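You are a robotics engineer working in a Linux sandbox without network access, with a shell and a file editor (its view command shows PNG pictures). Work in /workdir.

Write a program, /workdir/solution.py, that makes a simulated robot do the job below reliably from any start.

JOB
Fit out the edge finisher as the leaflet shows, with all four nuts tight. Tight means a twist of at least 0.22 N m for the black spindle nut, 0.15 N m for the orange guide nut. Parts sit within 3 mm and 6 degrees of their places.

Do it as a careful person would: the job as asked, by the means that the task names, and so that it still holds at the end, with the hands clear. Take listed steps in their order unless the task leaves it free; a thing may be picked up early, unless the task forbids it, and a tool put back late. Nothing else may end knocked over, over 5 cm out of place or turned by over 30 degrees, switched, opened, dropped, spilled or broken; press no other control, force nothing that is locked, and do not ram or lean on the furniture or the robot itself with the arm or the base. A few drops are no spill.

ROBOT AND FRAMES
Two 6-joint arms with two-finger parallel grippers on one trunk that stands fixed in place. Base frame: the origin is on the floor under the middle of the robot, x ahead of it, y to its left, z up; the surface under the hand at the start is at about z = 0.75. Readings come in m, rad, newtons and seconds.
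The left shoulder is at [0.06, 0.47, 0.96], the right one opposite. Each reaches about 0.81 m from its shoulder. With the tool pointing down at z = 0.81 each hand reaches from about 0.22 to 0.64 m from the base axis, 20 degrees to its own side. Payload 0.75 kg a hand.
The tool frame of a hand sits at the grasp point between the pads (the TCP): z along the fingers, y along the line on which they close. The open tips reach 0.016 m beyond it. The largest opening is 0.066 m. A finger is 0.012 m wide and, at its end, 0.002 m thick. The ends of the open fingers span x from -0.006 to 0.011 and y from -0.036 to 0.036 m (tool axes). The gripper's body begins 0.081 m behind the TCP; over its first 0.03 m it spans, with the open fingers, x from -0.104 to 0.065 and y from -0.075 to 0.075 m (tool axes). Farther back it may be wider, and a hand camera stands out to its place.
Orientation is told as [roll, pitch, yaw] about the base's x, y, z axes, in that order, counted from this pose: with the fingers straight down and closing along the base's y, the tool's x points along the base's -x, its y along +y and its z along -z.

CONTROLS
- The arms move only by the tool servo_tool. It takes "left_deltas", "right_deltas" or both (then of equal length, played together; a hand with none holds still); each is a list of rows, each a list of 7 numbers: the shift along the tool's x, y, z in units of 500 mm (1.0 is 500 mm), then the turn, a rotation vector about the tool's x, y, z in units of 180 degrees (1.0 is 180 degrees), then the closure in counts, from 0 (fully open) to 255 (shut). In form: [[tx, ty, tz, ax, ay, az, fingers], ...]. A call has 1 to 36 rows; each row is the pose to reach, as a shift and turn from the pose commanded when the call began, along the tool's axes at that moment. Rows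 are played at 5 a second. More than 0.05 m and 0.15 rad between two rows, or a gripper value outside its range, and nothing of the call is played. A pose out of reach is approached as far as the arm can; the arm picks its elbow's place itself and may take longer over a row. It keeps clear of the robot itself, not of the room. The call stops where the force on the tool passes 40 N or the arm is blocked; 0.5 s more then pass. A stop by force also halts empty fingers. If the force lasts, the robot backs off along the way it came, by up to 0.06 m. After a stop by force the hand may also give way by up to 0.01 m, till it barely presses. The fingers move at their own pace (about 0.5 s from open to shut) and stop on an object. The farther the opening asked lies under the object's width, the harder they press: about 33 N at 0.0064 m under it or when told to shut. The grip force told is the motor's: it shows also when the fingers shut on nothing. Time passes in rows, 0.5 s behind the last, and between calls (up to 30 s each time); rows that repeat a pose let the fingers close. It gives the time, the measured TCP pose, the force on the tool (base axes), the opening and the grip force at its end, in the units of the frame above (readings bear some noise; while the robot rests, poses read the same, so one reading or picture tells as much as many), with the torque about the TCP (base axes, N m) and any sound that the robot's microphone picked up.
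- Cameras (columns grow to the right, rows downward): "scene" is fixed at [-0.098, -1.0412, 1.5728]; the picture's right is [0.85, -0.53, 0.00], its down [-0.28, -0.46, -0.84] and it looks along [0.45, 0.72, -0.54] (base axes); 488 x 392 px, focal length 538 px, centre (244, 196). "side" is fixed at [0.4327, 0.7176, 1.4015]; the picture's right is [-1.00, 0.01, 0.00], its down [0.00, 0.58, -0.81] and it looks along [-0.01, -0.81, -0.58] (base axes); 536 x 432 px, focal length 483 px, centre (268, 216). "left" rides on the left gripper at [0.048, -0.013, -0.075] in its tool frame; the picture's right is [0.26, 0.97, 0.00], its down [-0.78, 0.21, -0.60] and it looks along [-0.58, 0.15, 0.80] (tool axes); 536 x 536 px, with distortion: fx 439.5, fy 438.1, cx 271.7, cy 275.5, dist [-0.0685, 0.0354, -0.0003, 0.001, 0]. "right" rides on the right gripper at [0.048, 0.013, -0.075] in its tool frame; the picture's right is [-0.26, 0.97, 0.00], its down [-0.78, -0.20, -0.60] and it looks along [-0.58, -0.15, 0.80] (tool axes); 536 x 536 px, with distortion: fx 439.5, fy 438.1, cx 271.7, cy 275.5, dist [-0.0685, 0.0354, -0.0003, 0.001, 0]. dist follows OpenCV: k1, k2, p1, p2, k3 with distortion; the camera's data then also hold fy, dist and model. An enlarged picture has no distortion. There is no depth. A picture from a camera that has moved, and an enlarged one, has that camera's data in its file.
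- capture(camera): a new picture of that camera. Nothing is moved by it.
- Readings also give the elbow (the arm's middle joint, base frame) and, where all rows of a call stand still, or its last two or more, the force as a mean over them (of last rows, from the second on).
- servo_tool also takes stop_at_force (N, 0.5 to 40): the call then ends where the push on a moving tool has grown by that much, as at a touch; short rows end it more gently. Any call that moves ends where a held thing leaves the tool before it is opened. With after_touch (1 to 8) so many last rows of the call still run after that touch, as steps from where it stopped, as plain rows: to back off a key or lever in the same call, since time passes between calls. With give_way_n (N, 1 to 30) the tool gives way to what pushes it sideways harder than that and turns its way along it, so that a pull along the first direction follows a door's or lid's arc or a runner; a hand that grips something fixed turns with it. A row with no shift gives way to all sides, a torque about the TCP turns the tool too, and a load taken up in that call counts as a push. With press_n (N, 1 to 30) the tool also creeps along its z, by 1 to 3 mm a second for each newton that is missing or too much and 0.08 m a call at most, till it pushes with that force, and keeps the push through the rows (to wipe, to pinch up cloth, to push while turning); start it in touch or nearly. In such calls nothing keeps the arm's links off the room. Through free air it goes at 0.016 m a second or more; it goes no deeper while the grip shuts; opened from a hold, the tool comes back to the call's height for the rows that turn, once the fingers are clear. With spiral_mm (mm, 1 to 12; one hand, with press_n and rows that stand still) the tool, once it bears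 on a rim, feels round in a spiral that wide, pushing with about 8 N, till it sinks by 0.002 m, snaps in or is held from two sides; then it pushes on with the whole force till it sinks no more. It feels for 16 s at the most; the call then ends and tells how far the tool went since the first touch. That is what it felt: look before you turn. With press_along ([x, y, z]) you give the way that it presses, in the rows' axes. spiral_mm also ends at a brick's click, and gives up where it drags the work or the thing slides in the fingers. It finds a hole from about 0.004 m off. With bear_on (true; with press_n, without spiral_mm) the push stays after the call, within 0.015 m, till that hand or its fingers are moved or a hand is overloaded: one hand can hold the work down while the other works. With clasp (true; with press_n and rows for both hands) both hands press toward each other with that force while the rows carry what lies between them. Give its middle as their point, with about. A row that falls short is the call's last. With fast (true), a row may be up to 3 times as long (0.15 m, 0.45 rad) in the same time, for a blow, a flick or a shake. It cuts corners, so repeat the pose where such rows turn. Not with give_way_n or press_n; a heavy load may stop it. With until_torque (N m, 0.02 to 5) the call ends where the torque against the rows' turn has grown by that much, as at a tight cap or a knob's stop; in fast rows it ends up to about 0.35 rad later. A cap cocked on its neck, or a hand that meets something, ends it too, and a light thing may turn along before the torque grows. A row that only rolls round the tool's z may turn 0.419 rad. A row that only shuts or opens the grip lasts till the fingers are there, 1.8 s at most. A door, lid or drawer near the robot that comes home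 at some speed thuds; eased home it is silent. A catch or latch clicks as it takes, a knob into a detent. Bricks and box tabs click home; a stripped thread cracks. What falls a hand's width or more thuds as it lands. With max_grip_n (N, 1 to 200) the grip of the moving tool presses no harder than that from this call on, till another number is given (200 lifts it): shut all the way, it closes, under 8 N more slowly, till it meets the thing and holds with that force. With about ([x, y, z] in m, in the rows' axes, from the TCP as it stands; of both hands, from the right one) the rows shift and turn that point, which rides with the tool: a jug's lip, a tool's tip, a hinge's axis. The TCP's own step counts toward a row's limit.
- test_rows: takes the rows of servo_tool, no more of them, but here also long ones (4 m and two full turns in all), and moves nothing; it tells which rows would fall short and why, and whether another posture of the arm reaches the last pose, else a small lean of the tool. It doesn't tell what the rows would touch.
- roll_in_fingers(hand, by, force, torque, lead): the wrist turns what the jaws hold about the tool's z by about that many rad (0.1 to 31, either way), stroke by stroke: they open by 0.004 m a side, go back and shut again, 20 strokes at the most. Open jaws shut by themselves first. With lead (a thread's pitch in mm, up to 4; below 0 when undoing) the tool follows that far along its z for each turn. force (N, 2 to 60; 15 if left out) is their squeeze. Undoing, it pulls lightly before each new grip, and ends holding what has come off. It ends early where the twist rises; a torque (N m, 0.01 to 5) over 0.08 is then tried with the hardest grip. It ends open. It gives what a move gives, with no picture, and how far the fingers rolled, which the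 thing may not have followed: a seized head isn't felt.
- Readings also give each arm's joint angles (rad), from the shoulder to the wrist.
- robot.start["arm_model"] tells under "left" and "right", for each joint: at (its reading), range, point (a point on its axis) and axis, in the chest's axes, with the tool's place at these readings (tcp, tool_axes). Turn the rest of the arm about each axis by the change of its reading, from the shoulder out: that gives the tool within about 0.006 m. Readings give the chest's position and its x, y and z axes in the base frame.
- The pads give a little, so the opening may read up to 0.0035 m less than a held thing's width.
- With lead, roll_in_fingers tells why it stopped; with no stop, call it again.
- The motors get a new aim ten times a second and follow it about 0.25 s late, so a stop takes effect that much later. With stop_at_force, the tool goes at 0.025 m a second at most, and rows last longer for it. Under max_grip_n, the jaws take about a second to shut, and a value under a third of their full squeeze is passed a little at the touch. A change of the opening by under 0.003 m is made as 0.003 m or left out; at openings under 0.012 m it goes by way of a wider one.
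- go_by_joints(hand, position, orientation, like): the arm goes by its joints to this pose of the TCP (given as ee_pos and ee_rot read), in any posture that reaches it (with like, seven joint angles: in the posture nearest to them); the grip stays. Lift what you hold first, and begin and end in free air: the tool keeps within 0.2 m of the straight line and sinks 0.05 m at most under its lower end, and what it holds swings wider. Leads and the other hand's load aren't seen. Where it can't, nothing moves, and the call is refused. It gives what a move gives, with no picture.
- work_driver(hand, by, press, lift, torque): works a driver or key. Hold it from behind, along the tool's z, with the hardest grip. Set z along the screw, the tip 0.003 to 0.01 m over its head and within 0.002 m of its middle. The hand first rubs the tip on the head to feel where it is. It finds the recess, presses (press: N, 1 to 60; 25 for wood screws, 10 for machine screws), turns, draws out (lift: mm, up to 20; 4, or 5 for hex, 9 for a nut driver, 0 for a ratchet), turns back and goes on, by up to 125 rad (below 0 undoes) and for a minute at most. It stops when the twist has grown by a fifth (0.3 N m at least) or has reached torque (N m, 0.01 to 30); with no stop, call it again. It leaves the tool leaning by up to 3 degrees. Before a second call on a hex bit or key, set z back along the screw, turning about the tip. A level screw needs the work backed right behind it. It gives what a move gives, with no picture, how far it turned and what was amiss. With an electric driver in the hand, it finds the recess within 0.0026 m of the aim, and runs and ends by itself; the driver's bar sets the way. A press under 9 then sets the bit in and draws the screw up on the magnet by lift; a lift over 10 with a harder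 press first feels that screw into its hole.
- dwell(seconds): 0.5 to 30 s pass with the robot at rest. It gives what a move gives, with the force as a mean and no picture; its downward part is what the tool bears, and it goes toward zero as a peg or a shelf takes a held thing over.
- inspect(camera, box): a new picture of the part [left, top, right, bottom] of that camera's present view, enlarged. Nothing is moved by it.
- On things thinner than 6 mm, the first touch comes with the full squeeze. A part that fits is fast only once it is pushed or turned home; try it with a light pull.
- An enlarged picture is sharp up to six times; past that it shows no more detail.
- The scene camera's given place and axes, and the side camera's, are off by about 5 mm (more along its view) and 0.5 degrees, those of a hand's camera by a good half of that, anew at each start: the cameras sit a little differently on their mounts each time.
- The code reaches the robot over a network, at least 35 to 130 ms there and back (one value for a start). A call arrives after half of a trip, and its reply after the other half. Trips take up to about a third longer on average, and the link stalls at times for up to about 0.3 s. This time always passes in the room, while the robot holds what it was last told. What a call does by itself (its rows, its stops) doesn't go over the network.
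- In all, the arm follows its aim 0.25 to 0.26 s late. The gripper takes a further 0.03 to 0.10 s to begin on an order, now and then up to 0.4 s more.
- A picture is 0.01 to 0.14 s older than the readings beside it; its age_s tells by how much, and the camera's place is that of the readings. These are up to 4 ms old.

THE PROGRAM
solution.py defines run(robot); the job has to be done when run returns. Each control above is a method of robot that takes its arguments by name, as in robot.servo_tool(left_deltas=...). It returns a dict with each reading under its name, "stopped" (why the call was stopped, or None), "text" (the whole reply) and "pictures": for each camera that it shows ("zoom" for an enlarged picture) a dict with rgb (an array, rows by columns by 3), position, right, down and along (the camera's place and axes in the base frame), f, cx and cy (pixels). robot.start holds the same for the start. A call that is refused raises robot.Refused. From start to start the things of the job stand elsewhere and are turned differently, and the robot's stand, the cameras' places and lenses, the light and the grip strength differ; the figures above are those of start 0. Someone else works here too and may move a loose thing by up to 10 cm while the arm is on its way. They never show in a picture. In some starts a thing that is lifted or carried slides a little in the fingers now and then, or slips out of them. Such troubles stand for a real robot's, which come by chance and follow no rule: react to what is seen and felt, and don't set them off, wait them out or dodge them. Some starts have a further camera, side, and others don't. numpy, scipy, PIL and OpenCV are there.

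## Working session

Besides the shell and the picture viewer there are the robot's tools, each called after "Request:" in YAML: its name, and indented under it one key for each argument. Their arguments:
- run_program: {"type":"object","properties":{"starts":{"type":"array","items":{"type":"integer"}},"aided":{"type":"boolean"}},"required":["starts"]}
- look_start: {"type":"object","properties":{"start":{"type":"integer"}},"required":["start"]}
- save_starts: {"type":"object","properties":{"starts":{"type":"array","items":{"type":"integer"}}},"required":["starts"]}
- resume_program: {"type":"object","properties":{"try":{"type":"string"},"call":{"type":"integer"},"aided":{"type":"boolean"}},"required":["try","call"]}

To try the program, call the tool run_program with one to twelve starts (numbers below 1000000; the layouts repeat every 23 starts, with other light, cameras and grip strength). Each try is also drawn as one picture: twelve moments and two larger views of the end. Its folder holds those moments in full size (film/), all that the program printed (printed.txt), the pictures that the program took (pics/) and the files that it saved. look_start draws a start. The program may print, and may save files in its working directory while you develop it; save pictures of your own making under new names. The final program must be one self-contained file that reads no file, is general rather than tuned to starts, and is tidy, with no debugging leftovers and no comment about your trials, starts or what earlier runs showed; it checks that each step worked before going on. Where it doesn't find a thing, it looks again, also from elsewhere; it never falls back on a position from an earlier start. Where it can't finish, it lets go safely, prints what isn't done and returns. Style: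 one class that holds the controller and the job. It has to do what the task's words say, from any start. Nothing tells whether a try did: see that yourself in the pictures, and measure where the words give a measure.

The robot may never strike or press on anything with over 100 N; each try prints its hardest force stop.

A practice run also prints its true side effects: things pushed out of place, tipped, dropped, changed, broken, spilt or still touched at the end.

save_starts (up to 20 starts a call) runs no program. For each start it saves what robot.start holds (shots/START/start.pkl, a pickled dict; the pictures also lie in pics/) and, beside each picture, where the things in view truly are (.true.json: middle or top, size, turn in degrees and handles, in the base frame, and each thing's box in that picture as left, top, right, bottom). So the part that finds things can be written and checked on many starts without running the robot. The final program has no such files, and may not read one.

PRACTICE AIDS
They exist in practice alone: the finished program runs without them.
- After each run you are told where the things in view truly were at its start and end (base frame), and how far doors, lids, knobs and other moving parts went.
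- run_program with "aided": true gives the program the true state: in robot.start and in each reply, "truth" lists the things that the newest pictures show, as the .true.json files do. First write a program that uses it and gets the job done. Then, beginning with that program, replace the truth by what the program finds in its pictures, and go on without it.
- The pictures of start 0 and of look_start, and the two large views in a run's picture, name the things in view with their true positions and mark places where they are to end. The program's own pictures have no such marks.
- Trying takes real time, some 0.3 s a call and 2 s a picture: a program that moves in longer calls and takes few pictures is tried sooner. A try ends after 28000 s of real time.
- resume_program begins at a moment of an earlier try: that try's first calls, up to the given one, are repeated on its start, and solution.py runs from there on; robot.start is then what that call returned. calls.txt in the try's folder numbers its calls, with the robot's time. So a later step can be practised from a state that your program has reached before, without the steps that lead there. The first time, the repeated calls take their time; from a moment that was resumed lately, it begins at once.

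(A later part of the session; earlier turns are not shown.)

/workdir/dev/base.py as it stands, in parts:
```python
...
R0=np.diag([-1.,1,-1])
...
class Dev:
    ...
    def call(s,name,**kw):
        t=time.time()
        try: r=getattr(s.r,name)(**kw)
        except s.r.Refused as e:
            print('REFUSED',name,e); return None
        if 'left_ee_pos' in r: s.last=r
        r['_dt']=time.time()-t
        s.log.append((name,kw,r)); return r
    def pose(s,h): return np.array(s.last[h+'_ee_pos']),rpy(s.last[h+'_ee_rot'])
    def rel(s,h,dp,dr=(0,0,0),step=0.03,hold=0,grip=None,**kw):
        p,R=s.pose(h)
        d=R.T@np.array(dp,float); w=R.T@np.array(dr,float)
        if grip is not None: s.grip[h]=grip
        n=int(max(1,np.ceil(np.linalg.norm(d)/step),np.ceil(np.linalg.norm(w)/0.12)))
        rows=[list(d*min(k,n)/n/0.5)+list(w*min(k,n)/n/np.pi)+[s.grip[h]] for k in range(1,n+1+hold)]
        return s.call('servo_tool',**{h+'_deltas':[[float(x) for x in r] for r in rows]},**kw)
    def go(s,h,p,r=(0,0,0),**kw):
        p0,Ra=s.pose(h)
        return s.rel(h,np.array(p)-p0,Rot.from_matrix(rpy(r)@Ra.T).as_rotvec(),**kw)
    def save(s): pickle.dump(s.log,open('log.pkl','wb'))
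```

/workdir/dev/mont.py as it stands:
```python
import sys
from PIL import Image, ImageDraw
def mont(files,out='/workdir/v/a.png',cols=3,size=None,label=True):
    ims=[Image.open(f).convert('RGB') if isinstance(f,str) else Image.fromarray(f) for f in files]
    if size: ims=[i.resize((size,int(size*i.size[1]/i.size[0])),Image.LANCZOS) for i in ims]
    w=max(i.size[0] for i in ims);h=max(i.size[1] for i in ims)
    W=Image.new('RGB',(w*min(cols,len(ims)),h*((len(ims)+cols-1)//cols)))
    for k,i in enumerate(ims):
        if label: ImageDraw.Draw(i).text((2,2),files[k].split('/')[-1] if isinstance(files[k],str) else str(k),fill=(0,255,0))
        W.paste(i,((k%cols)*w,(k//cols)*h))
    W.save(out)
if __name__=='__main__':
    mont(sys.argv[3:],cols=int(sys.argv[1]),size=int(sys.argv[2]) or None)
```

Request:
run_program:
  starts: [0]

```text
start 0: the program ran to its end; ended at 26 s after 14 calls; force stops 0; side effects: none; picture: runs/004_start0/film.png
truly, at the start (base frame, m): steel collar middle [0.509, 0.185, 0.754], turned -93.0 degrees; sanding drum middle [0.276, 0.052, 0.771], turned 106.0 degrees; steel collar middle [0.579, -0.049, 0.756], turned 102.0 degrees; steel collar middle [0.371, -0.328, 0.754], turned -95.0 degrees; grooved burnisher middle [0.589, -0.168, 0.766], turned -120.0 degrees; brass spacer middle [0.285, -0.271, 0.756], turned 144.0 degrees; felt buff middle [0.444, -0.327, 0.759], turned -75.0 degrees; steel collar middle [0.526, -0.358, 0.754], turned -43.0 degrees; strap guide middle [0.269, -0.113, 0.756], turned -102.0 degrees; beeswax stick middle [0.569, -0.259, 0.777], turned -6.0 degrees; little gum jar middle [0.566, 0.211, 0.77], turned 136.0 degrees; black spindle nut middle [0.492, 0.259, 0.758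], turned 11.0 degrees; orange guide nut middle [0.283, 0.206, 0.758], turned -2.0 degrees; black spindle nut middle [0.34, -0.211, 0.758], turned -92.0 degrees; orange guide nut middle [0.583, -0.39, 0.758], turned -62.0 degrees; care tray middle [0.396, 0.4, 0.764], turned -90.0 degrees
truly, at the end (base frame, m): steel collar middle [0.509, 0.185, 0.754], turned -93.0 degrees; sanding drum middle [0.276, 0.052, 0.771], turned 106.0 degrees; steel collar middle [0.579, -0.049, 0.756], turned 102.0 degrees; steel collar middle [0.371, -0.328, 0.754], turned -95.0 degrees; grooved burnisher middle [0.589, -0.168, 0.766], turned -120.0 degrees; brass spacer middle [0.285, -0.271, 0.756], turned 144.0 degrees; felt buff middle [0.444, -0.327, 0.759], turned -75.0 degrees; steel collar middle [0.526, -0.358, 0.754], turned -43.0 degrees; strap guide middle [0.269, -0.113, 0.756], turned -102.0 degrees; beeswax stick middle [0.569, -0.259, 0.777], turned -6.0 degrees; little gum jar middle [0.566, 0.211, 0.77], turned 136.0 degrees; black spindle nut middle [0.492, 0.259, 0.758], turned 11.0 degrees; orange guide nut middle [0.283, 0.206, 0.758], turned -2.0 degrees; black spindle nut middle [0.34, -0.211, 0.758], turned -92.0 degrees; orange guide nut middle [0.583, -0.39, 0.758], turned -62.0 degrees; care tray middle [0.396, 0.4, 0.764], turned -90.0 degrees
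```

```bash
cd /workdir; d=$(ls -d runs/* | tail -1); ls $d/pics/*.png; python3 dev/mont.py 3 0 $(ls $d/pics/*zoom.png)
```

```text
runs/004_start0/pics/000_left.png
runs/004_start0/pics/000_right.png
runs/004_start0/pics/000_scene.png
runs/004_start0/pics/000_side.png
runs/004_start0/pics/004_zoom.png
runs/004_start0/pics/005_zoom.png
runs/004_start0/pics/007_right.png
runs/004_start0/pics/008_zoom.png
runs/004_start0/pics/012_zoom.png
runs/004_start0/pics/015_zoom.png
runs/004_start0/pics/018_zoom.png
```

View /workdir/v/a.png

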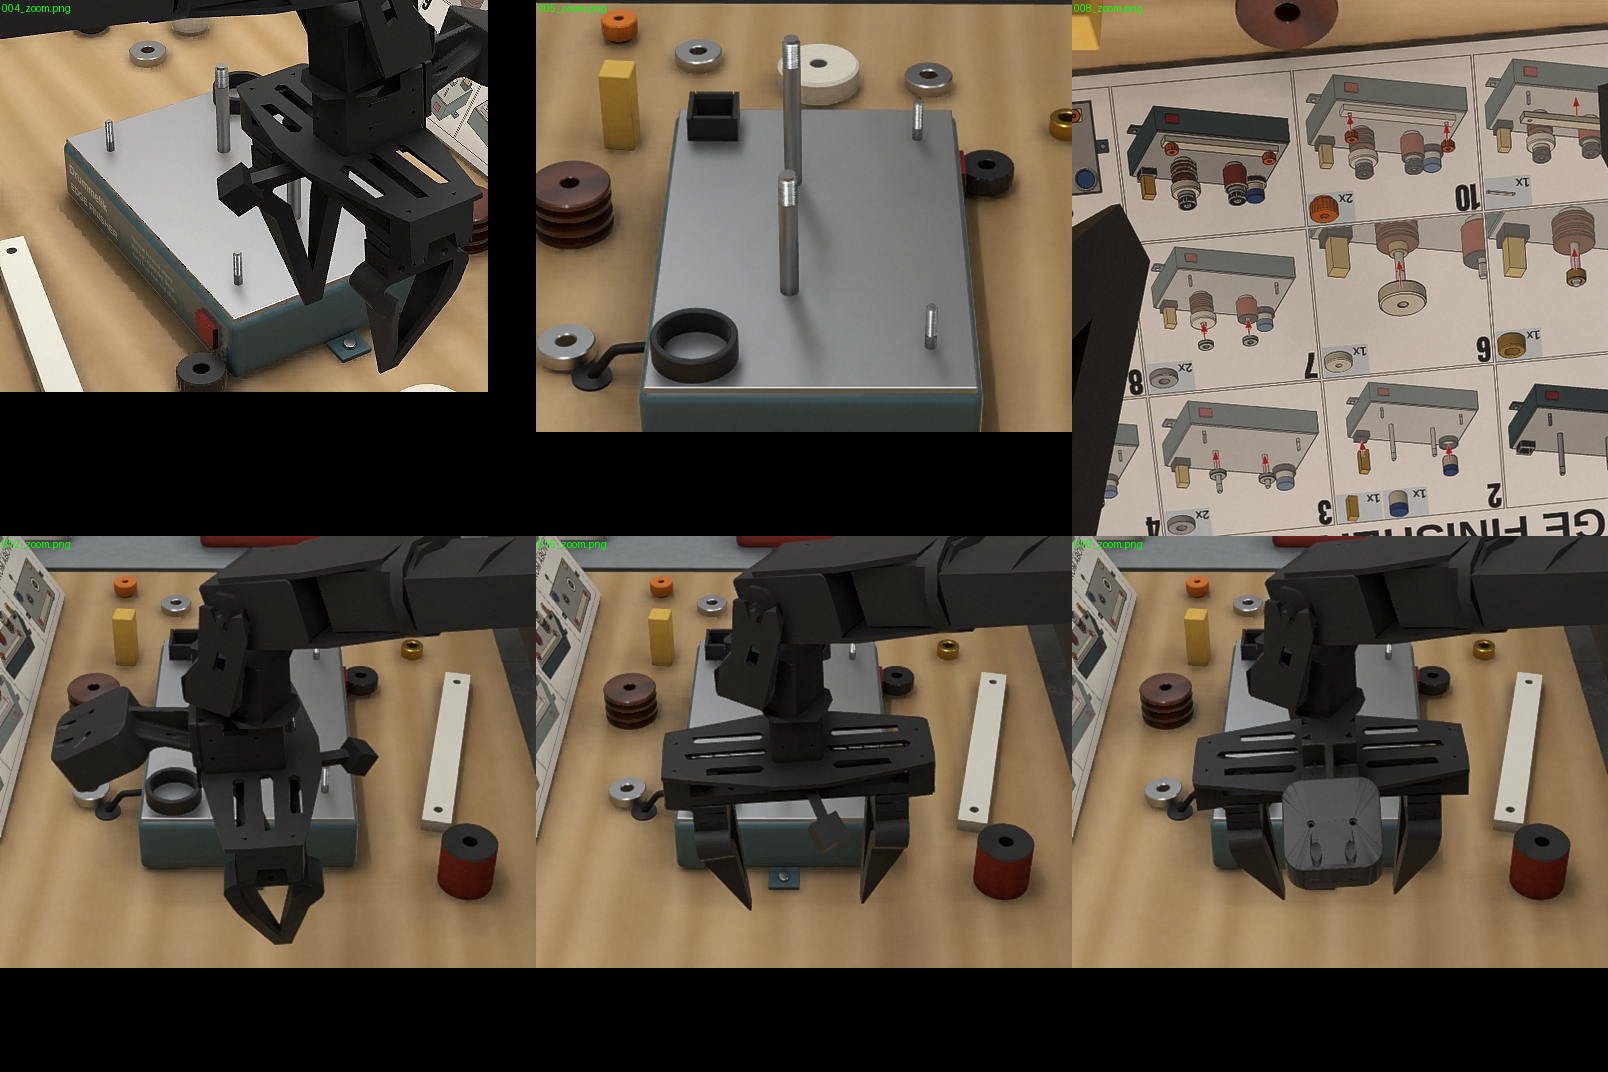

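```bash
cd /workdir; cat > dev/tri.py <<'EOF'
import json,numpy as np
A=json.load(open('runs/004_start0/pics/005_zoom.json'));B=json.load(open('runs/002_start0/pics/007_zoom.json'))
def ray(c,u,v):
    d=np.array(c['along'])+np.array(c['right'])*(u-c['cx'])/c['f']+np.array(c['down'])*(v-c['cy'])/c['f']
    return np.array(c['position']),d/np.linalg.norm(d)
def tri(rs):
    M=sum(np.eye(3)-np.outer(d,d) for p,d in rs);b=sum((np.eye(3)-np.outer(d,d))@p for p,d in rs)
    return np.linalg.solve(M,b)
P={'FL':((440,388),(99,99)),'FR':((415,111),(232,246)),'BR':((144,111),(400,181)),'sLb':((395,346),(135,108)),'sLt':((396,306),(134,86)),'sRb':((381,138),(239,217)),'sRt':((383,100),(238,192)),
'Ab':((254,291),(227,108)),'At':((251,175),(224,42)),'Bb':((257,182),(285,163)),'Bt':((255,39),(284,73)),'ring':((158,337),(241,53)),'sq':((177,103),(366,161)),
'felt':((282,63),(395,320)),'burn':((33,183),(424,149)),'nut':((451,164),(209,286))}
X={k:tri([ray(A,*a),ray(B,*b)]) for k,(a,b) in P.items()}
for k in X: print(k,X[k].round(4))
o=(X['FL']+X['BR'])/2; v=X['FL']-X['FR']; v/=np.linalg.norm(v); u=np.array([v[1],-v[0],0])
print(o,np.degrees(np.arctan2(u[1],u[0])))
for k in X: print(k,(np.array([u,v,[0,0,1]])@(X[k]-o)*1000).round(1))
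EOF
python3 dev/tri.py
```

```text
FL [0.3693 0.039  0.8006]
FR [ 0.3669 -0.2117  0.8001]
BR [ 0.5312 -0.2139  0.8008]
sLb [0.3902 0.0071 0.801 ]
sLt [0.3901 0.0057 0.8258]
sRb [ 0.3895 -0.1827  0.8006]
sRt [ 0.3888 -0.1832  0.8269]
Ab [ 0.4619 -0.0383  0.801 ]
At [ 0.4609 -0.0402  0.8737]
Bb [ 0.4619 -0.1388  0.8005]
Bt [ 0.4608 -0.14    0.8944]
ring [0.5088 0.016  0.8159]
sq [ 0.5091 -0.1944  0.8186]
felt [ 0.4488 -0.324   0.7665]
burn [ 0.5939 -0.1657  0.7818]
nut [ 0.3452 -0.2076  0.7644]
[ 0.45023566 -0.08743831  0.80067667] -0.5499880409891389
FL [-8.210e+01  1.256e+02 -1.000e-01]
FR [ -82.1 -125.    -0.5]
BR [ 8.210e+01 -1.256e+02  1.000e-01]
sLb [-61.   94.    0.3]
sLt [-61.   92.6  25.2]
sRb [-59.8 -95.9  -0.1]
sRt [-60.5 -96.3  26.2]
Ab [11.2 49.2  0.3]
At [10.2 47.5 73. ]
Bb [ 12.2 -51.3  -0.2]
Bt [ 11.1 -52.2  93.7]
ring [ 57.6 104.   15.3]
sq [  59.9 -106.3   17.9]
felt [   0.9 -236.6  -34.1]
burn [144.4 -76.9 -18.9]
nut [-103.8 -121.2  -36.3]
```

```bash
cd /workdir; cat > dev/coarse.py <<'EOF'
import pickle,numpy as np,cv2,sys
def rect(pic,z,x0=0.2,y0=-0.4,res=0.004,nx=130,ny=200):
    X,Y=np.meshgrid(x0+res*np.arange(nx),y0+res*np.arange(ny),indexing='ij')
    d=np.stack([X,Y,0*X+z],-1)-pic['position']
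    zz=d@pic['along'];u=pic['cx']+pic['f']*(d@pic['right'])/zz-.5;v=pic['cy']+pic['f']*(d@pic['down'])/zz-.5
    return cv2.remap(pic['rgb'],u.astype('f4'),v.astype('f4'),cv2.INTER_LINEAR)
out=[]
for s in range(12):
    st=pickle.load(open(f'shots/{s}/start.pkl','rb'))
    best=None
    sc=[]
    for c in ('scene','side'):
        im=rect(st['pictures'][c],0.801).astype('f4')
        r,g,b=im[...,0]+1,im[...,1]+1,im[...,2]+1
        grey=((b/r>0.85)&(g>70)&(r/g>0.85)).astype('f4'); dark=(im.max(-1)<60).astype('f4')
        sc.append((grey,dark))
    for yaw in np.radians(np.arange(-30,31,1.)):
        k=np.arange(-45,46)*4.;A,B=np.meshgrid(k,k,indexing='ij')
        u=A*np.cos(yaw)+B*np.sin(yaw);v=-A*np.sin(yaw)+B*np.cos(yaw)
        ins=(abs(u)<82)&(abs(v)<125);band=(abs(u)<102)&(abs(v)<145)&~ins
        K=(ins/ins.sum()-band/band.sum()).astype('f4')
        S=sum(cv2.filter2D(g,-1,K,borderType=cv2.BORDER_CONSTANT) for g,d in sc)
        i,j=np.unravel_index(S.argmax(),S.shape)
        if best is None or S[i,j]>best[0]: best=(S[i,j],0.2+i*.004,-.4+j*.004,yaw)
    _,x,y,yaw=best
    R=np.array([[np.cos(yaw),-np.sin(yaw)],[np.sin(yaw),np.cos(yaw)]])
    t=''
    for n,p in dict(A=(12,50),B=(12,-50),sL=(-60,95),sR=(-60,-95),ring=(58,104),sq=(60,-106),bar=(-60,0)).items():
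        P=np.array([x,y])+R@p/1000
        t+=f' {n} L{np.hypot(P[0]-.06,P[1]-.47)*1000:.0f}/R{np.hypot(P[0]-.06,P[1]+.47)*1000:.0f}'
    print(s,'%.2f %.3f %.3f %3.0f'%(best[0],x,y,np.degrees(yaw)),t)
    out.append((x,y,yaw))
pickle.dump(out,open('dev/mpose.pkl','wb'))
EOF
python3 dev/coarse.py
```

```text
0 1.50 0.444 -0.088   0  A L644/R586 B L726/R517 sL L565/R577 sR L729/R433 ring L634/R657 sq L799/R523 bar L645/R501
1 1.35 0.444 -0.092   0  A L647/R583 B L729/R514 sL L568/R573 sR L733/R430 ring L636/R654 sq L802/R521 bar L649/R498
2 1.40 0.484 -0.036   0  A L631/R651 B L707/R581 sL L549/R642 sR L703/R497 ring L628/R722 sq L780/R585 bar L623/R566
3 1.52 0.452 0.112   0  A L508/R750 B L574/R668 sL L424/R754 sR L562/R589 ring L517/R820 sq L648/R656 bar L488/R670
4 1.62 0.444 0.012   0  A L569/R663 B L644/R586 sL L487/R662 sR L641/R505 ring L566/R734 sq L718/R582 bar L561/R581
5 1.59 0.492 0.044   0  A L582/R718 B L651/R642 sL L498/R714 sR L640/R560 ring L586/R789 sq L725/R639 bar L566/R634
6 1.58 0.448 -0.092   0  A L650/R586 B L731/R517 sL L571/R576 sR L734/R433 ring L639/R657 sq L804/R524 bar L651/R500
7 1.42 0.444 0.064   0  A L532/R706 B L604/R625 sL L449/R708 sR L597/R546 ring L535/R776 sq L678/R617 bar L519/R625
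8 1.26 0.480 0.052   2  A L566/R716 B L638/R641 sL L483/R711 sR L630/R559 ring L568/R787 sq L712/R639 bar L553/R632
9 1.36 0.492 -0.044   0  A L642/R651 B L718/R582 sL L560/R640 sR L714/R498 ring L639/R722 sq L791/R587 bar L634/R566
10 1.45 0.500 -0.032   0  A L639/R665 B L713/R596 sL L557/R655 sR L708/R512 ring L638/R736 sq L787/R600 bar L630/R580
11 1.60 0.440 0.104   0  A L504/R737 B L572/R654 sL L419/R742 sR L561/R576 ring L510/R807 sq L645/R642 bar L486/R657
```

```bash
cd /workdir; cat >> dev/base.py <<'EOF'
def ori(yaw,lean,side=0.0):
    return Rot.from_euler('xyz',[side,-lean,yaw]).as_matrix()@R0
SH={'left':np.array([.06,.47,.96]),'right':np.array([.06,-.47,.96])}
def reach(h,p,R): return np.linalg.norm(np.array(p)-0.2*R[:,2]-SH[h])
def goR(s,h,p,R,**kw):
    p0,Ra=s.pose(h)
    return s.rel(h,np.array(p)-p0,Rot.from_matrix(R@Ra.T).as_rotvec(),**kw)
Dev.goR=goR
EOF
cat > dev/e3.py <<'EOF'
def run(robot):
    d=Dev(robot); rng=np.random.default_rng(1)
    M=np.array([0.445,0.012,0.8])
    d.go('left',[0.25,0.45,1.0]); d.go('right',[0.25,-0.45,1.0])
    for h,o in (('right',-1),('left',1)):
        n=0
        while n<36:
            yaw=-o*0.7+rng.uniform(-1.1,1.1); lean=rng.uniform(-0.25,0.45); R=ori(yaw,lean,rng.normal()*0.08)
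            z=rng.uniform(0.925,1.02)
            al=R@np.array([-.58,-o*.15,.8]); off=R@np.array([.048,-o*.013,-.075])
            tgt=M+np.array([rng.uniform(-.05,.07),rng.uniform(-.07,.07),0])
            cam=tgt+al*(z+off[2]-0.8)/al[2]; p=cam-off
            if reach(h,p,R)>0.6 or reach(h,p,R)<0.3: continue
            n+=1
            d.goR(h,p,R,hold=1); d.call('capture',camera=h)
            if n%6==0:
                for k in range(2):
                    d.rel(h,rng.normal(size=3)*0.008); d.call('capture',camera=h)
            if n%9==0: d.call('inspect',camera=h,box=[134,100,402,368])
        d.go(h,[0.25,0.45*o,1.0])
    d.save()
EOF
cat dev/base.py dev/e3.py > solution.py
```

```text
(no output)
```

Request:
run_program:
  starts: [4]
  aided: true

```text
start 4: the program ran to its end; ended at 220 s after 204 calls; force stops 0; side effects: none; picture: runs/005_start4/film.png
truly, at the start (base frame, m): steel collar middle [0.292, 0.232, 0.754], turned 123.0 degrees; sanding drum middle [0.537, 0.274, 0.771], turned -158.0 degrees; steel collar middle [0.222, 0.315, 0.754], turned -121.0 degrees; steel collar middle [0.339, -0.15, 0.754], turned -97.0 degrees; grooved burnisher middle [0.336, 0.019, 0.766], turned 171.0 degrees; brass spacer middle [0.415, -0.317, 0.756], turned -12.0 degrees; felt buff middle [0.698, -0.209, 0.759], turned -83.0 degrees; steel collar middle [0.494, -0.183, 0.754], turned -91.0 degrees; strap guide middle [0.256, -0.13, 0.756], turned 92.0 degrees; beeswax stick middle [0.617, -0.217, 0.777], turned -55.0 degrees; little gum jar middle [0.344, 0.161, 0.77], turned 165.0 degrees; black spindle nut middle [0.327, 0.358, 0.758], turned 0.0 degrees; orange guide nut middle [0.355, 0.227, 0.758], turned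 -11.0 degrees; black spindle nut middle [0.336, -0.271, 0.758], turned 46.0 degrees; orange guide nut middle [0.309, -0.072, 0.758], turned 13.0 degrees; leaflet middle [0.736, 0.085, 0.883], turned -89.0 degrees
truly, at the end (base frame, m): steel collar middle [0.292, 0.232, 0.754], turned 123.0 degrees; sanding drum middle [0.537, 0.274, 0.771], turned -158.0 degrees; steel collar middle [0.222, 0.315, 0.754], turned -121.0 degrees; steel collar middle [0.339, -0.15, 0.754], turned -97.0 degrees; grooved burnisher middle [0.336, 0.019, 0.766], turned 171.0 degrees; brass spacer middle [0.415, -0.317, 0.756], turned -12.0 degrees; felt buff middle [0.698, -0.209, 0.759], turned -83.0 degrees; steel collar middle [0.494, -0.183, 0.754], turned -91.0 degrees; strap guide middle [0.256, -0.13, 0.756], turned 92.0 degrees; beeswax stick middle [0.617, -0.217, 0.777], turned -55.0 degrees; little gum jar middle [0.344, 0.161, 0.77], turned 165.0 degrees; black spindle nut middle [0.327, 0.358, 0.758], turned 0.0 degrees; orange guide nut middle [0.355, 0.227, 0.758], turned -11.0 degrees; black spindle nut middle [0.336, -0.271, 0.758], turned 46.0 degrees; orange guide nut middle [0.309, -0.072, 0.758], turned 13.0 degrees; scrap tray middle [0.395, -0.433, 0.763], turned -90.0 degrees
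```

```bash
cd /workdir; d=$(ls -d runs/* | tail -1); echo $d; python3 dev/mont.py 3 0 $(ls $d/pics/*zoom.png | head -6)
```

```text
runs/005_start4
```

View /workdir/v/a.png

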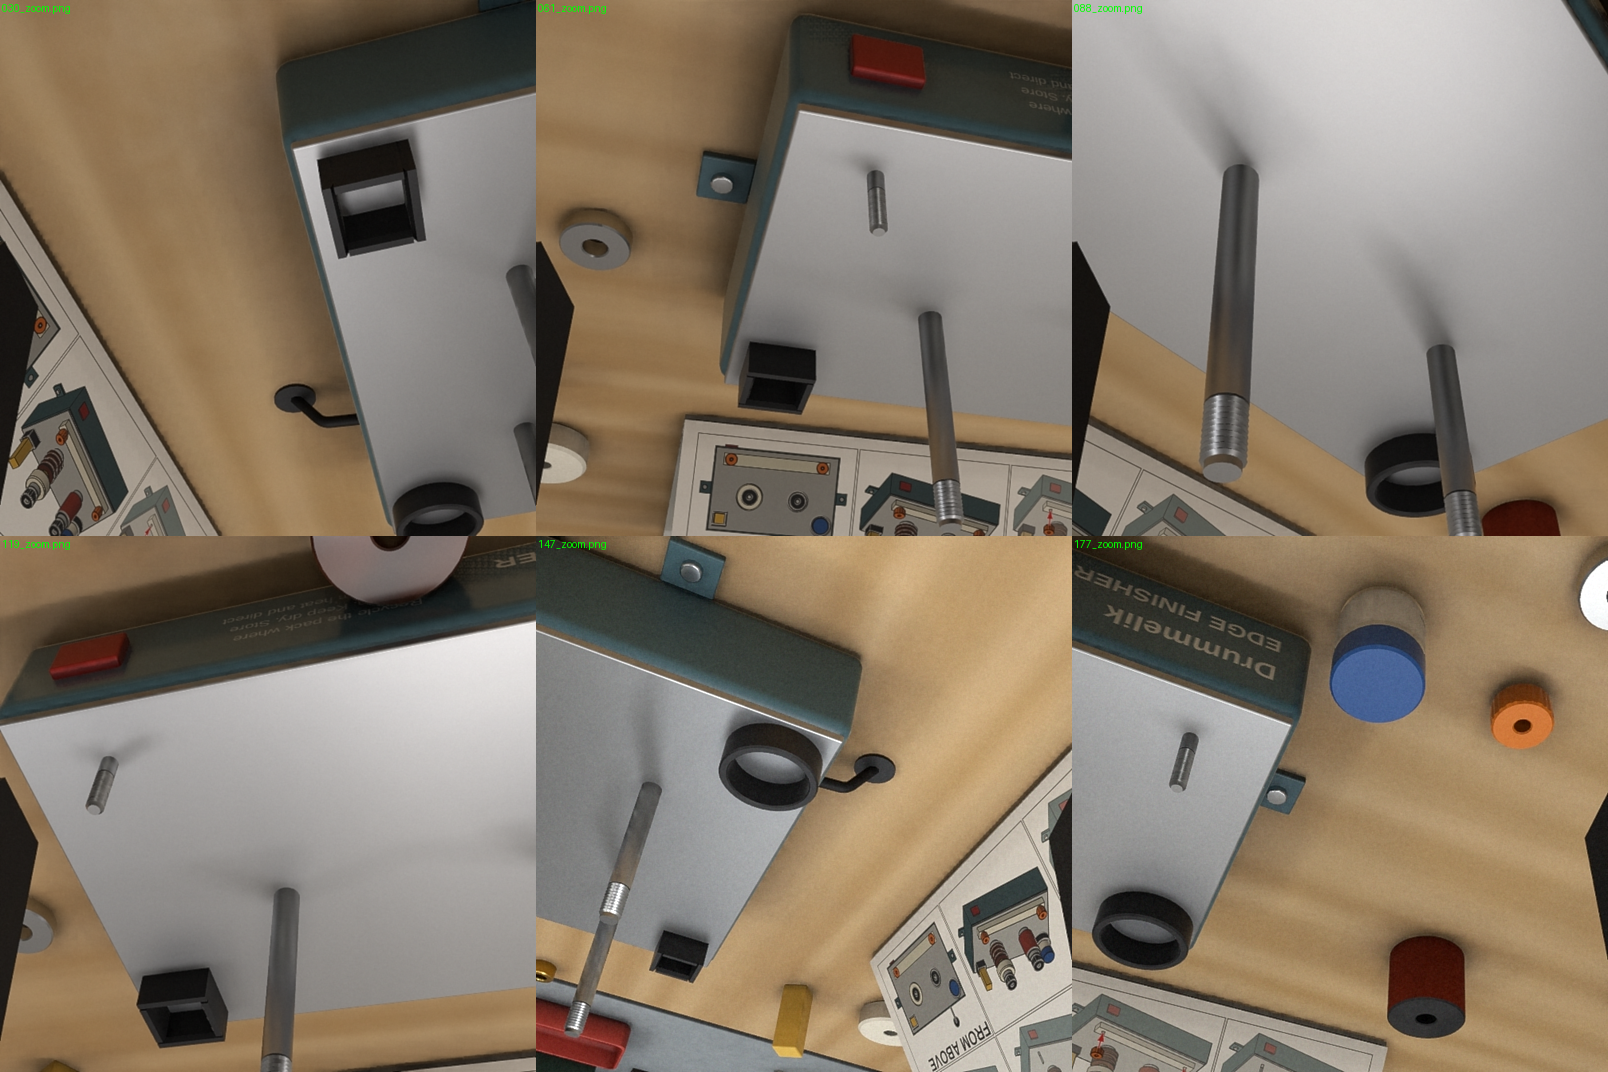

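```bash
cd /workdir; cat > dev/trk.py <<'EOF'
import numpy as np, cv2, pickle
from scipy.spatial.transform import Rotation as Rot
from scipy import ndimage as ndi
def T(R,p):
    M=np.eye(4);M[:3,:3]=R;M[:3,3]=p;return M
def inv(M): return T(M[:3,:3].T,-M[:3,:3].T@M[:3,3])
def app(M,X): return X@M[:3,:3].T+M[:3,3]
def rv(w): return Rot.from_rotvec(w).as_matrix()
def camT(pic):
    R=np.array([pic['right'],pic['down'],pic['along']],float).T
    u,_,v=np.linalg.svd(R); return T(u@v,pic['position'])
def pix(pic,P):
    x=P[...,:2]/np.maximum(P[...,2:],1e-3)
    if 'dist' in pic:
        k1,k2,p1,p2,k3=pic['dist']; a,b=x[...,0],x[...,1]; r=np.minimum(a*a+b*b,1.5); g=1+r*(k1+r*(k2+r*k3))
        x=np.stack([a*g+2*p1*a*b+p2*(r+2*a*a),b*g+2*p2*a*b+p1*(r+2*b*b)],-1)
    return x*[pic['f'],pic.get('fy',pic['f'])]+[pic['cx']-.5,pic['cy']-.5]
D0=dict(pu=82,pv=125,Au=12,Av=50,Bu=12,Bv=-50,Ah=74,Bh=94,sr=5,su=-60,sv=95,sh=26,tr=3,ru=58,rv=104,ro=21.5,ri=18,rh=15,qu=60,qv=-106,qo=14.5,qh=18)
def seg(a,b,n):
    a,b=np.array(a,float),np.array(b,float);t=(np.arange(n)+.5)/n
    return a+t[:,None]*(b-a),np.tile((b-a)/np.linalg.norm(b-a),(n,1))
def arc(c,r,z,a0,a1,n):
    a=a0+(np.arange(n)+.5)/n*(a1-a0)
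    return np.stack([c[0]+r*np.cos(a),c[1]+r*np.sin(a),0*a+z],1),np.sign(a1-a0)*np.stack([-np.sin(a),np.cos(a),0*a],1)
def cyl(eye,c,r,z0,z1,ns,na,ch=0):
    d=eye[:2]-c;a=np.arctan2(d[1],d[0]);h=np.arccos(min(r/np.linalg.norm(d),.999))
    P=lambda t,z:[c[0]+r*np.cos(t),c[1]+r*np.sin(t),z]
    return [arc(c,r,z0,a-h,a+h,na),seg(P(a+h,z0),P(a+h,z1),ns),arc(c,r,z1,a+h,a-h+2*np.pi,na),seg(P(a-h,z1),P(a-h,z0),ns)]
def boxsil(eye,c,h,z0,z1,n):
    C=[np.array(c)+h*np.array(s) for s in ((1,-1),(1,1),(-1,1),(-1,-1))]
    N=[(1,0),(0,1),(-1,0),(0,-1)]; fr=[(eye[:2]-C[i])@N[i]>0 for i in range(4)];out=[]
    for i in range(4):
        z=z0 if fr[i] else z1; out.append(seg([*C[i],z],[*C[(i+1)%4],z],n))
        z2=z0 if fr[(i+1)%4] else z1
        out.append(seg([*C[(i+1)%4],z],[*C[(i+1)%4],z2 if z2!=z else z-1],n)+(z2!=z,))
    return out
def model(D,eye):
    """samples in mm; tangents run anticlockwise round the thing, seen from the eye"""
    E=[];pu,pv=D['pu'],D['pv']
    C=[(pu,-pv,0),(pu,pv,0),(-pu,pv,0),(-pu,-pv,0)]
    for i in range(4): E.append((seg(C[i],C[(i+1)%4],60 if i%2==0 else 40),1,'plate%d'%i))
    sol=[]
    for n,c,r,h in (('A',(D['Au'],D['Av']),D['sr'],D['Ah']),('B',(D['Bu'],D['Bv']),D['sr'],D['Bh']),('sL',(D['su'],D['sv']),D['tr'],D['sh']),('sR',(D['su'],-D['sv']),D['tr'],D['sh'])):
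        for k,e in enumerate(cyl(eye,np.array(c),r,0,h,int(D0['Ah']/4 if len(n)==1 else 7),5 if len(n)==1 else 3)): E.append((e,-1 if k==0 else 0,n+str(k)))
        sol.append((c,r,h))
    c=np.array([D['ru'],D['rv']])
    for k,e in enumerate(cyl(eye,c,D['ro'],0,D['rh'],4,18)): E.append((e,-1,'ring%d'%k))
    sol.append((c,D['ro'],D['rh']))
    c=np.array([D['qu'],D['qv']])
    for k,e in enumerate(boxsil(eye,c,D['qo'],0,D['qh'],7)): E.append((e[:2],-1 if len(e)==2 or e[2] else 9,'sq%d'%(k%2)))
    sol.append((c,D['qo']*1.2,D['qh']))
    X=np.vstack([e[0][0] for e in E]);Tn=np.vstack([e[0][1] for e in E]);pol=np.concatenate([[e[1]]*len(e[0][0]) for e in E]);nm=np.concatenate([[e[2]]*len(e[0][0]) for e in E])
    ok=pol!=9
    for (c,r,h),n in zip(sol,('A','B','sL','sR','ring','sq')):
        d=eye-X; t1=np.clip((h+1-X[:,2])/d[:,2],0,1); t=np.clip(((np.array(c)-X[:,:2])*d[:,:2]).sum(1)/(d[:,:2]**2).sum(1),0,t1)
        hit=(np.linalg.norm(X[:,:2]+t[:,None]*d[:,:2]-c,axis=1)<r+2)&(t1>0)
        ok&=~hit|np.char.startswith(nm,n)
    return X,Tn,pol,nm,ok
def feat(rgb):
    f=rgb.astype('f4'); return cv2.GaussianBlur(0.7*f[...,2]+0.3*f[...,1]-0.6*np.maximum(0,f[...,0]-f[...,2]),(0,0),0.7)
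def fingermask(rgb):
    d=cv2.GaussianBlur(rgb,(0,0),1.5).max(-1)<52
    d=cv2.morphologyEx(d.astype('u1'),cv2.MORPH_OPEN,np.ones((9,9),'u1'))
    n,l,st,_=cv2.connectedComponentsWithStats(d); m=np.isin(l,[i for i in range(1,n) if st[i,4]>8000])
    return cv2.dilate(m.astype('u1'),np.ones((13,13),'u1'))>0
def samp(F,uv): return cv2.remap(F,uv[...,0].astype('f4'),uv[...,1].astype('f4'),cv2.INTER_LINEAR,borderMode=cv2.BORDER_REPLICATE)
def proj(pic,C,X,Tn):
    I=inv(C);P=app(I,X);uv=pix(pic,P);t=pix(pic,app(I,X+Tn*.1))-uv;t/=np.linalg.norm(t,axis=1)[:,None]+1e-12
    return P,uv,np.stack([-t[:,1],t[:,0]],1)
def valid(uv,P,mask):
    h,w=mask.shape;ok=(uv[:,0]>3)&(uv[:,0]<w-4)&(uv[:,1]>3)&(uv[:,1]<h-4)&(P[:,2]>20)
    ok[ok]=~mask[uv[ok,1].astype(int),uv[ok,0].astype(int)];return ok
def search(F,uv,n,pol,rng):
    s=np.arange(-rng-1,rng+1.1,.5);t=np.stack([n[:,1],-n[:,0]],1)
    pr=sum(samp(F,uv[:,None]+s[None,:,None]*n[:,None]+k*t[:,None]) for k in (-1,0,1))/3
    g=(pr[:,:-2]-pr[:,2:]);g=np.where(pol[:,None]==0,abs(g),g*pol[:,None]);s=s[1:-1]
    pk=(g[:,1:-1]>g[:,:-2])&(g[:,1:-1]>=g[:,2:])&(g[:,1:-1]>2.5)
    off=s[1:-1]+.25*(g[:,:-2]-g[:,2:])/np.minimum(g[:,:-2]-2*g[:,1:-1]+g[:,2:],-1e-6)*pk
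    return off,np.where(pk,g[:,1:-1],0)
def fit(pic,C,D,mask,F,sched=((14,6),(8,3),(5,1.5),(3,.8),(3,.6)),sig=(30,.1)):
    C0=C.copy()
    for rng,sg in sched:
        X,Tn,pol,nm,ok=model(D,C[:3,3]);P,uv,n=proj(pic,C,X,Tn);ok&=valid(uv,P,mask)
        if ok.sum()<10: return C,0,None
        X,uv,n,pol=X[ok],uv[ok],n[ok],pol[ok]
        off,g=search(F,uv,n,pol,rng);g=g/(g+10)
        for it in range(4):
            P=app(inv(C),X);u=pix(pic,P);cur=((u-uv)*n).sum(1)
            r=off-cur[:,None];w=g*np.exp(-.5*(r/sg)**2);W=w.sum(1)+.08;res=(w*r).sum(1)/(w.sum(1)+1e-9);wt=w.sum(1)/W
            J=np.stack([((pix(pic,P-d)-u)*n).sum(1)/1e-2 for d in np.eye(3)*1e-2],1);J=np.hstack([J,np.cross(P,J)])
            H=J.T@(J*wt[:,None])/sg**2;b=J.T@(wt*res)/sg**2
            Dl=inv(C0)@C;e=np.r_[Dl[:3,3],Rot.from_matrix(Dl[:3,:3]).as_rotvec()];Pi=np.diag(np.repeat(1/np.array(sig)**2,3))
            x=np.linalg.solve(H+Pi,b-Pi@e);C=C@T(rv(x[3:]),x[:3])
    return C,wt.sum(),dict(ok=ok,tgt=uv+(cur+res)[:,None]*n,n=n,wt=wt,res=res,nm=nm[ok],H=H)
def coarse(pic,C,D,mask,F,K=4):
    G=cv2.GaussianBlur(F,(0,0),3);gx,gy=cv2.Sobel(G,cv2.CV_32F,1,0)/8,cv2.Sobel(G,cv2.CV_32F,0,1)/8;gx[mask]=0;gy[mask]=0
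    X,Tn,pol,nm,ok=model(D,C[:3,3]);ok&=pol!=0;X,Tn,pol=X[ok],Tn[ok],pol[ok];out=[]
    a=np.arange(-.13,.131,.01)
    for rz in np.arange(-.1,.101,.025):
        Cs=[C@T(rv([i,j,rz]),[0,0,0]) for i in a for j in a]
        _,_,n=proj(pic,Cs[len(Cs)//2],X,Tn);uv=pix(pic,np.stack([app(inv(c),X) for c in Cs])).astype('f4')
        g=-(cv2.remap(gx,uv[...,0],uv[...,1],1)*n[:,0]+cv2.remap(gy,uv[...,0],uv[...,1],1)*n[:,1])*pol
        S=np.tanh(g/4).sum(1);i=S.argmax();out.append((S[i],Cs[i]))
    out.sort(key=lambda t:-t[0]);return [c for s,c in out[:K]]
def draw(pic,C,D,info=None):
    im=cv2.resize(pic['rgb'],None,fx=2,fy=2,interpolation=cv2.INTER_CUBIC);X,Tn,pol,nm,ok=model(D,C[:3,3]);P,uv,n=proj(pic,C,X,Tn)
    for u,m in zip(uv[ok],n[ok]):
        if abs(u).max()<2000: cv2.circle(im,tuple(((u+.25)*2*16).astype(int)),20,(0,255,0),-1,shift=4)
    return im
EOF
cat > dev/a1.py <<'EOF'
import sys;sys.path.insert(0,'dev')
from trk import *
log=pickle.load(open('runs/005_start4/log.pkl','rb'))
M=T(np.eye(3),[445,12,801]);out=[]
for k,(n,kw,r) in enumerate(log):
    if n!='capture':continue
    h=kw['camera'];pic=r['pictures'][h];C=camT(pic);C[:3,3]*=1000;C0=inv(M)@C
    F=feat(pic['rgb']);mask=fingermask(pic['rgb'])
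    best=max((fit(pic,c,D0,mask,F) for c in coarse(pic,C0,D0,mask,F)),key=lambda t:t[1])
    C,s,info=best
    out.append((h,r,C0,C,s,info))
pickle.dump(out,open('dev/a1.pkl','wb'))
for h,r,C0,C,s,info in out[::3]:
    print(h,'%3.0f/%3d'%(s,len(info['wt'])),(C[:3,3]-C0[:3,3]).round(1),np.degrees(Rot.from_matrix(C[:3,:3]@C0[:3,:3].T).as_rotvec()).round(1),'%.2f'%np.sqrt(np.average(info['res']**2,weights=info['wt'])))
EOF
time python3 dev/a1.py
```

```text
right 189/245 [-2.6  1.8 -5.5] [-1.2 -2.3  4.7] 0.56
right 212/266 [-5.7  4.8 -5.2] [-1.  -2.   4.2] 0.42
right 172/237 [1.  1.5 4.8] [-2.3 -2.8  3.9] 0.33
right 171/217 [-7.3  2.4 -9.5] [-1.  -2.5  4.4] 0.40
right 187/234 [-9.9  1.4 -7.3] [-0.2 -3.1  4.2] 0.44
right 213/274 [1.6 3.5 2.3] [-1.8 -1.9  4.6] 0.47
right 153/202 [ -1.    4.4 -11.4] [-1.7 -2.5  4.5] 0.47
right 182/244 [-3.2  1.4 -5.9] [-1.3 -2.6  4.7] 0.58
right 188/241 [1.1 3.9 4. ] [-2.3 -2.8  4.1] 0.30
right 169/211 [ -9.3   1.5 -10.1] [-0.4 -2.9  4.3] 0.43
right 200/266 [-2.   1.7 -1. ] [-1.5 -2.2  4.6] 0.62
right 234/291 [1.3 1.7 2.2] [-1.5 -2.   4.1] 0.49
right 187/243 [ -6.   -0.  -10.4] [-0.7 -3.2  4.7] 0.53
right 174/231 [1.2 4.6 2.4] [-1.3 -2.5  3.8] 0.40
right 213/283 [-6.3  0.7 -2.8] [-0.9 -1.9  4.5] 0.46
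right 219/277 [-8.2  2.5 -6.9] [-0.6 -2.4  4.1] 0.41
left 223/315 [4.5 2.6 7.3] [ 1.8  1.6 -0.9] 0.46
left 163/219 [2.7 6.6 7.8] [ 1.2  1.7 -0.9] 0.40
left 141/197 [-1.5  3.9 -6.2] [ 1.8 -0.5 -0.3] 0.61
left 183/245 [-1.5 13.3 -5.4] [ 0.5 -0.1 -1.2] 0.46
left 133/172 [ 4.8  2.5 -1.1] [-0.5  1.2 -1.7] 0.49
left 129/186 [-0.4 -1.3  2.5] [2.7 0.8 0.8] 0.57
left 168/220 [ 0.7  1.9 10.9] [ 1.9  0.9 -1.1] 0.43
left 120/173 [ 5.4  9.8 -6.9] [ 1.4 -0.1 -0.7] 0.39
left 215/285 [2.1 8.9 4.8] [ 1.3  1.3 -0.6] 0.40
left 116/168 [-4.6  5.1 -3.1] [ 1.5 -0.6 -0.2] 0.59
left 217/304 [4.6 2.7 7.8] [ 1.5  1.7 -0.8] 0.43
left 159/218 [-2.5  9.3 -6.4] [ 1.  -0.6 -1. ] 0.42
left 180/261 [4.7 4.6 7.4] [ 1.   2.  -0.8] 0.40
left 189/242 [7.1 5.2 4.9] [1.9 0.8 0.4] 0.48
left 168/221 [ 3.9  4.1 10.8] [ 1.7  1.9 -0.8] 0.49
left 230/303 [3.8 6.7 9.8] [ 0.8  2.  -1.3] 0.53
real	1m20.525s
user	1m13.428s
sys	0m8.776s
```

```bash
cd /workdir; cat > dev/a2.py <<'EOF'
import sys;sys.path.insert(0,'dev')
from trk import *
out=[list(o) for o in pickle.load(open('dev/a1.pkl','rb'))]
D=dict(D0);free=[k for k in D if k not in ('sv',)]
FM=[(feat(o[1]['pictures'][o[0]]['rgb']),fingermask(o[1]['pictures'][o[0]]['rgb'])) for o in out]
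for it in range(5):
    A=np.eye(len(free))*1e-2;b=np.zeros(len(free));stat={}
    for o,(F,mask) in zip(out,FM):
        h,r,C0,C,s,info=o;pic=r['pictures'][h]
        C,s,info=fit(pic,C,D,mask,F,sched=((5,1.5),(3,.8),(3,.6)));o[3:]=C,s,info
        def res(D,C2): return ((pix(pic,app(inv(C2),model(D,C[:3,3])[0][info['ok']]))-info['tgt'])*info['n']).sum(1)*np.sqrt(info['wt'])
        r0=res(D,C);Jd=np.stack([(res({**D,k:D[k]+.01},C)-r0)/.01 for k in free],1)
        Jc=np.stack([(res(D,C@T(rv(x[3:]),x[:3]))-r0)/1e-4 for x in np.eye(6)*1e-4],1)
        Q,_=np.linalg.qr(Jc);Jd-=Q@(Q.T@Jd);A+=Jd.T@Jd;b-=Jd.T@r0
        for n,e,w in zip(info['nm'],info['res'],info['wt']): stat.setdefault(n,[]).append((e,w))
    x=np.linalg.solve(A,b)
    for k,v in zip(free,x):D[k]+=v
print({k:round(float(v),2) for k,v in D.items()})
print(' '.join('%s %.2f/%.2f/%.2f'%(n,np.average(np.array(v)[:,0],weights=np.array(v)[:,1]),np.sqrt(np.average(np.array(v)[:,0]**2,weights=np.array(v)[:,1])),np.mean(np.array(v)[:,1])) for n,v in sorted(stat.items())))
pickle.dump((D,out),open('dev/a2.pkl','wb'))
from mont import mont
mont([draw(o[1]['pictures'][o[0]],o[3],D) for o in (out[3],out[60])],cols=2,size=800)
EOF
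time python3 dev/a2.py
```

```text
{'pu': 81.33, 'pv': 126.58, 'Au': 12.25, 'Av': 50.03, 'Bu': 12.27, 'Bv': -49.99, 'Ah': 73.23, 'Bh': 93.22, 'sr': 4.88, 'su': -59.79, 'sv': 95.0, 'sh': 25.06, 'tr': 2.91, 'ru': 58.2, 'rv': 102.96, 'ro': 21.64, 'ri': 18.0, 'rh': 13.28, 'qu': 60.1, 'qv': -106.03, 'qo': 14.66, 'qh': 15.97}
A0 -0.16/0.28/0.89 A1 0.05/0.27/0.84 A2 -0.06/0.59/0.65 A3 0.02/0.26/0.84 B0 -0.21/0.31/0.88 B1 -0.01/0.27/0.84 B2 -0.06/0.61/0.63 B3 -0.00/0.29/0.82 plate0 -0.02/0.20/0.89 plate1 0.02/0.28/0.88 plate2 0.01/0.18/0.90 plate3 -0.01/0.25/0.87 ring0 -0.25/0.38/0.89 ring1 0.14/0.32/0.88 ring2 0.03/0.29/0.82 ring3 0.13/0.29/0.88 sL0 -0.31/0.43/0.87 sL1 0.06/0.31/0.83 sL2 0.01/0.45/0.78 sL3 0.06/0.24/0.86 sR0 -0.45/0.56/0.83 sR1 0.04/0.30/0.86 sR2 0.01/0.34/0.82 sR3 -0.03/0.32/0.84 sq0 -0.06/0.24/0.88 sq1 0.00/0.17/0.89
real	0m48.065s
user	0m47.191s
sys	0m0.876s
```

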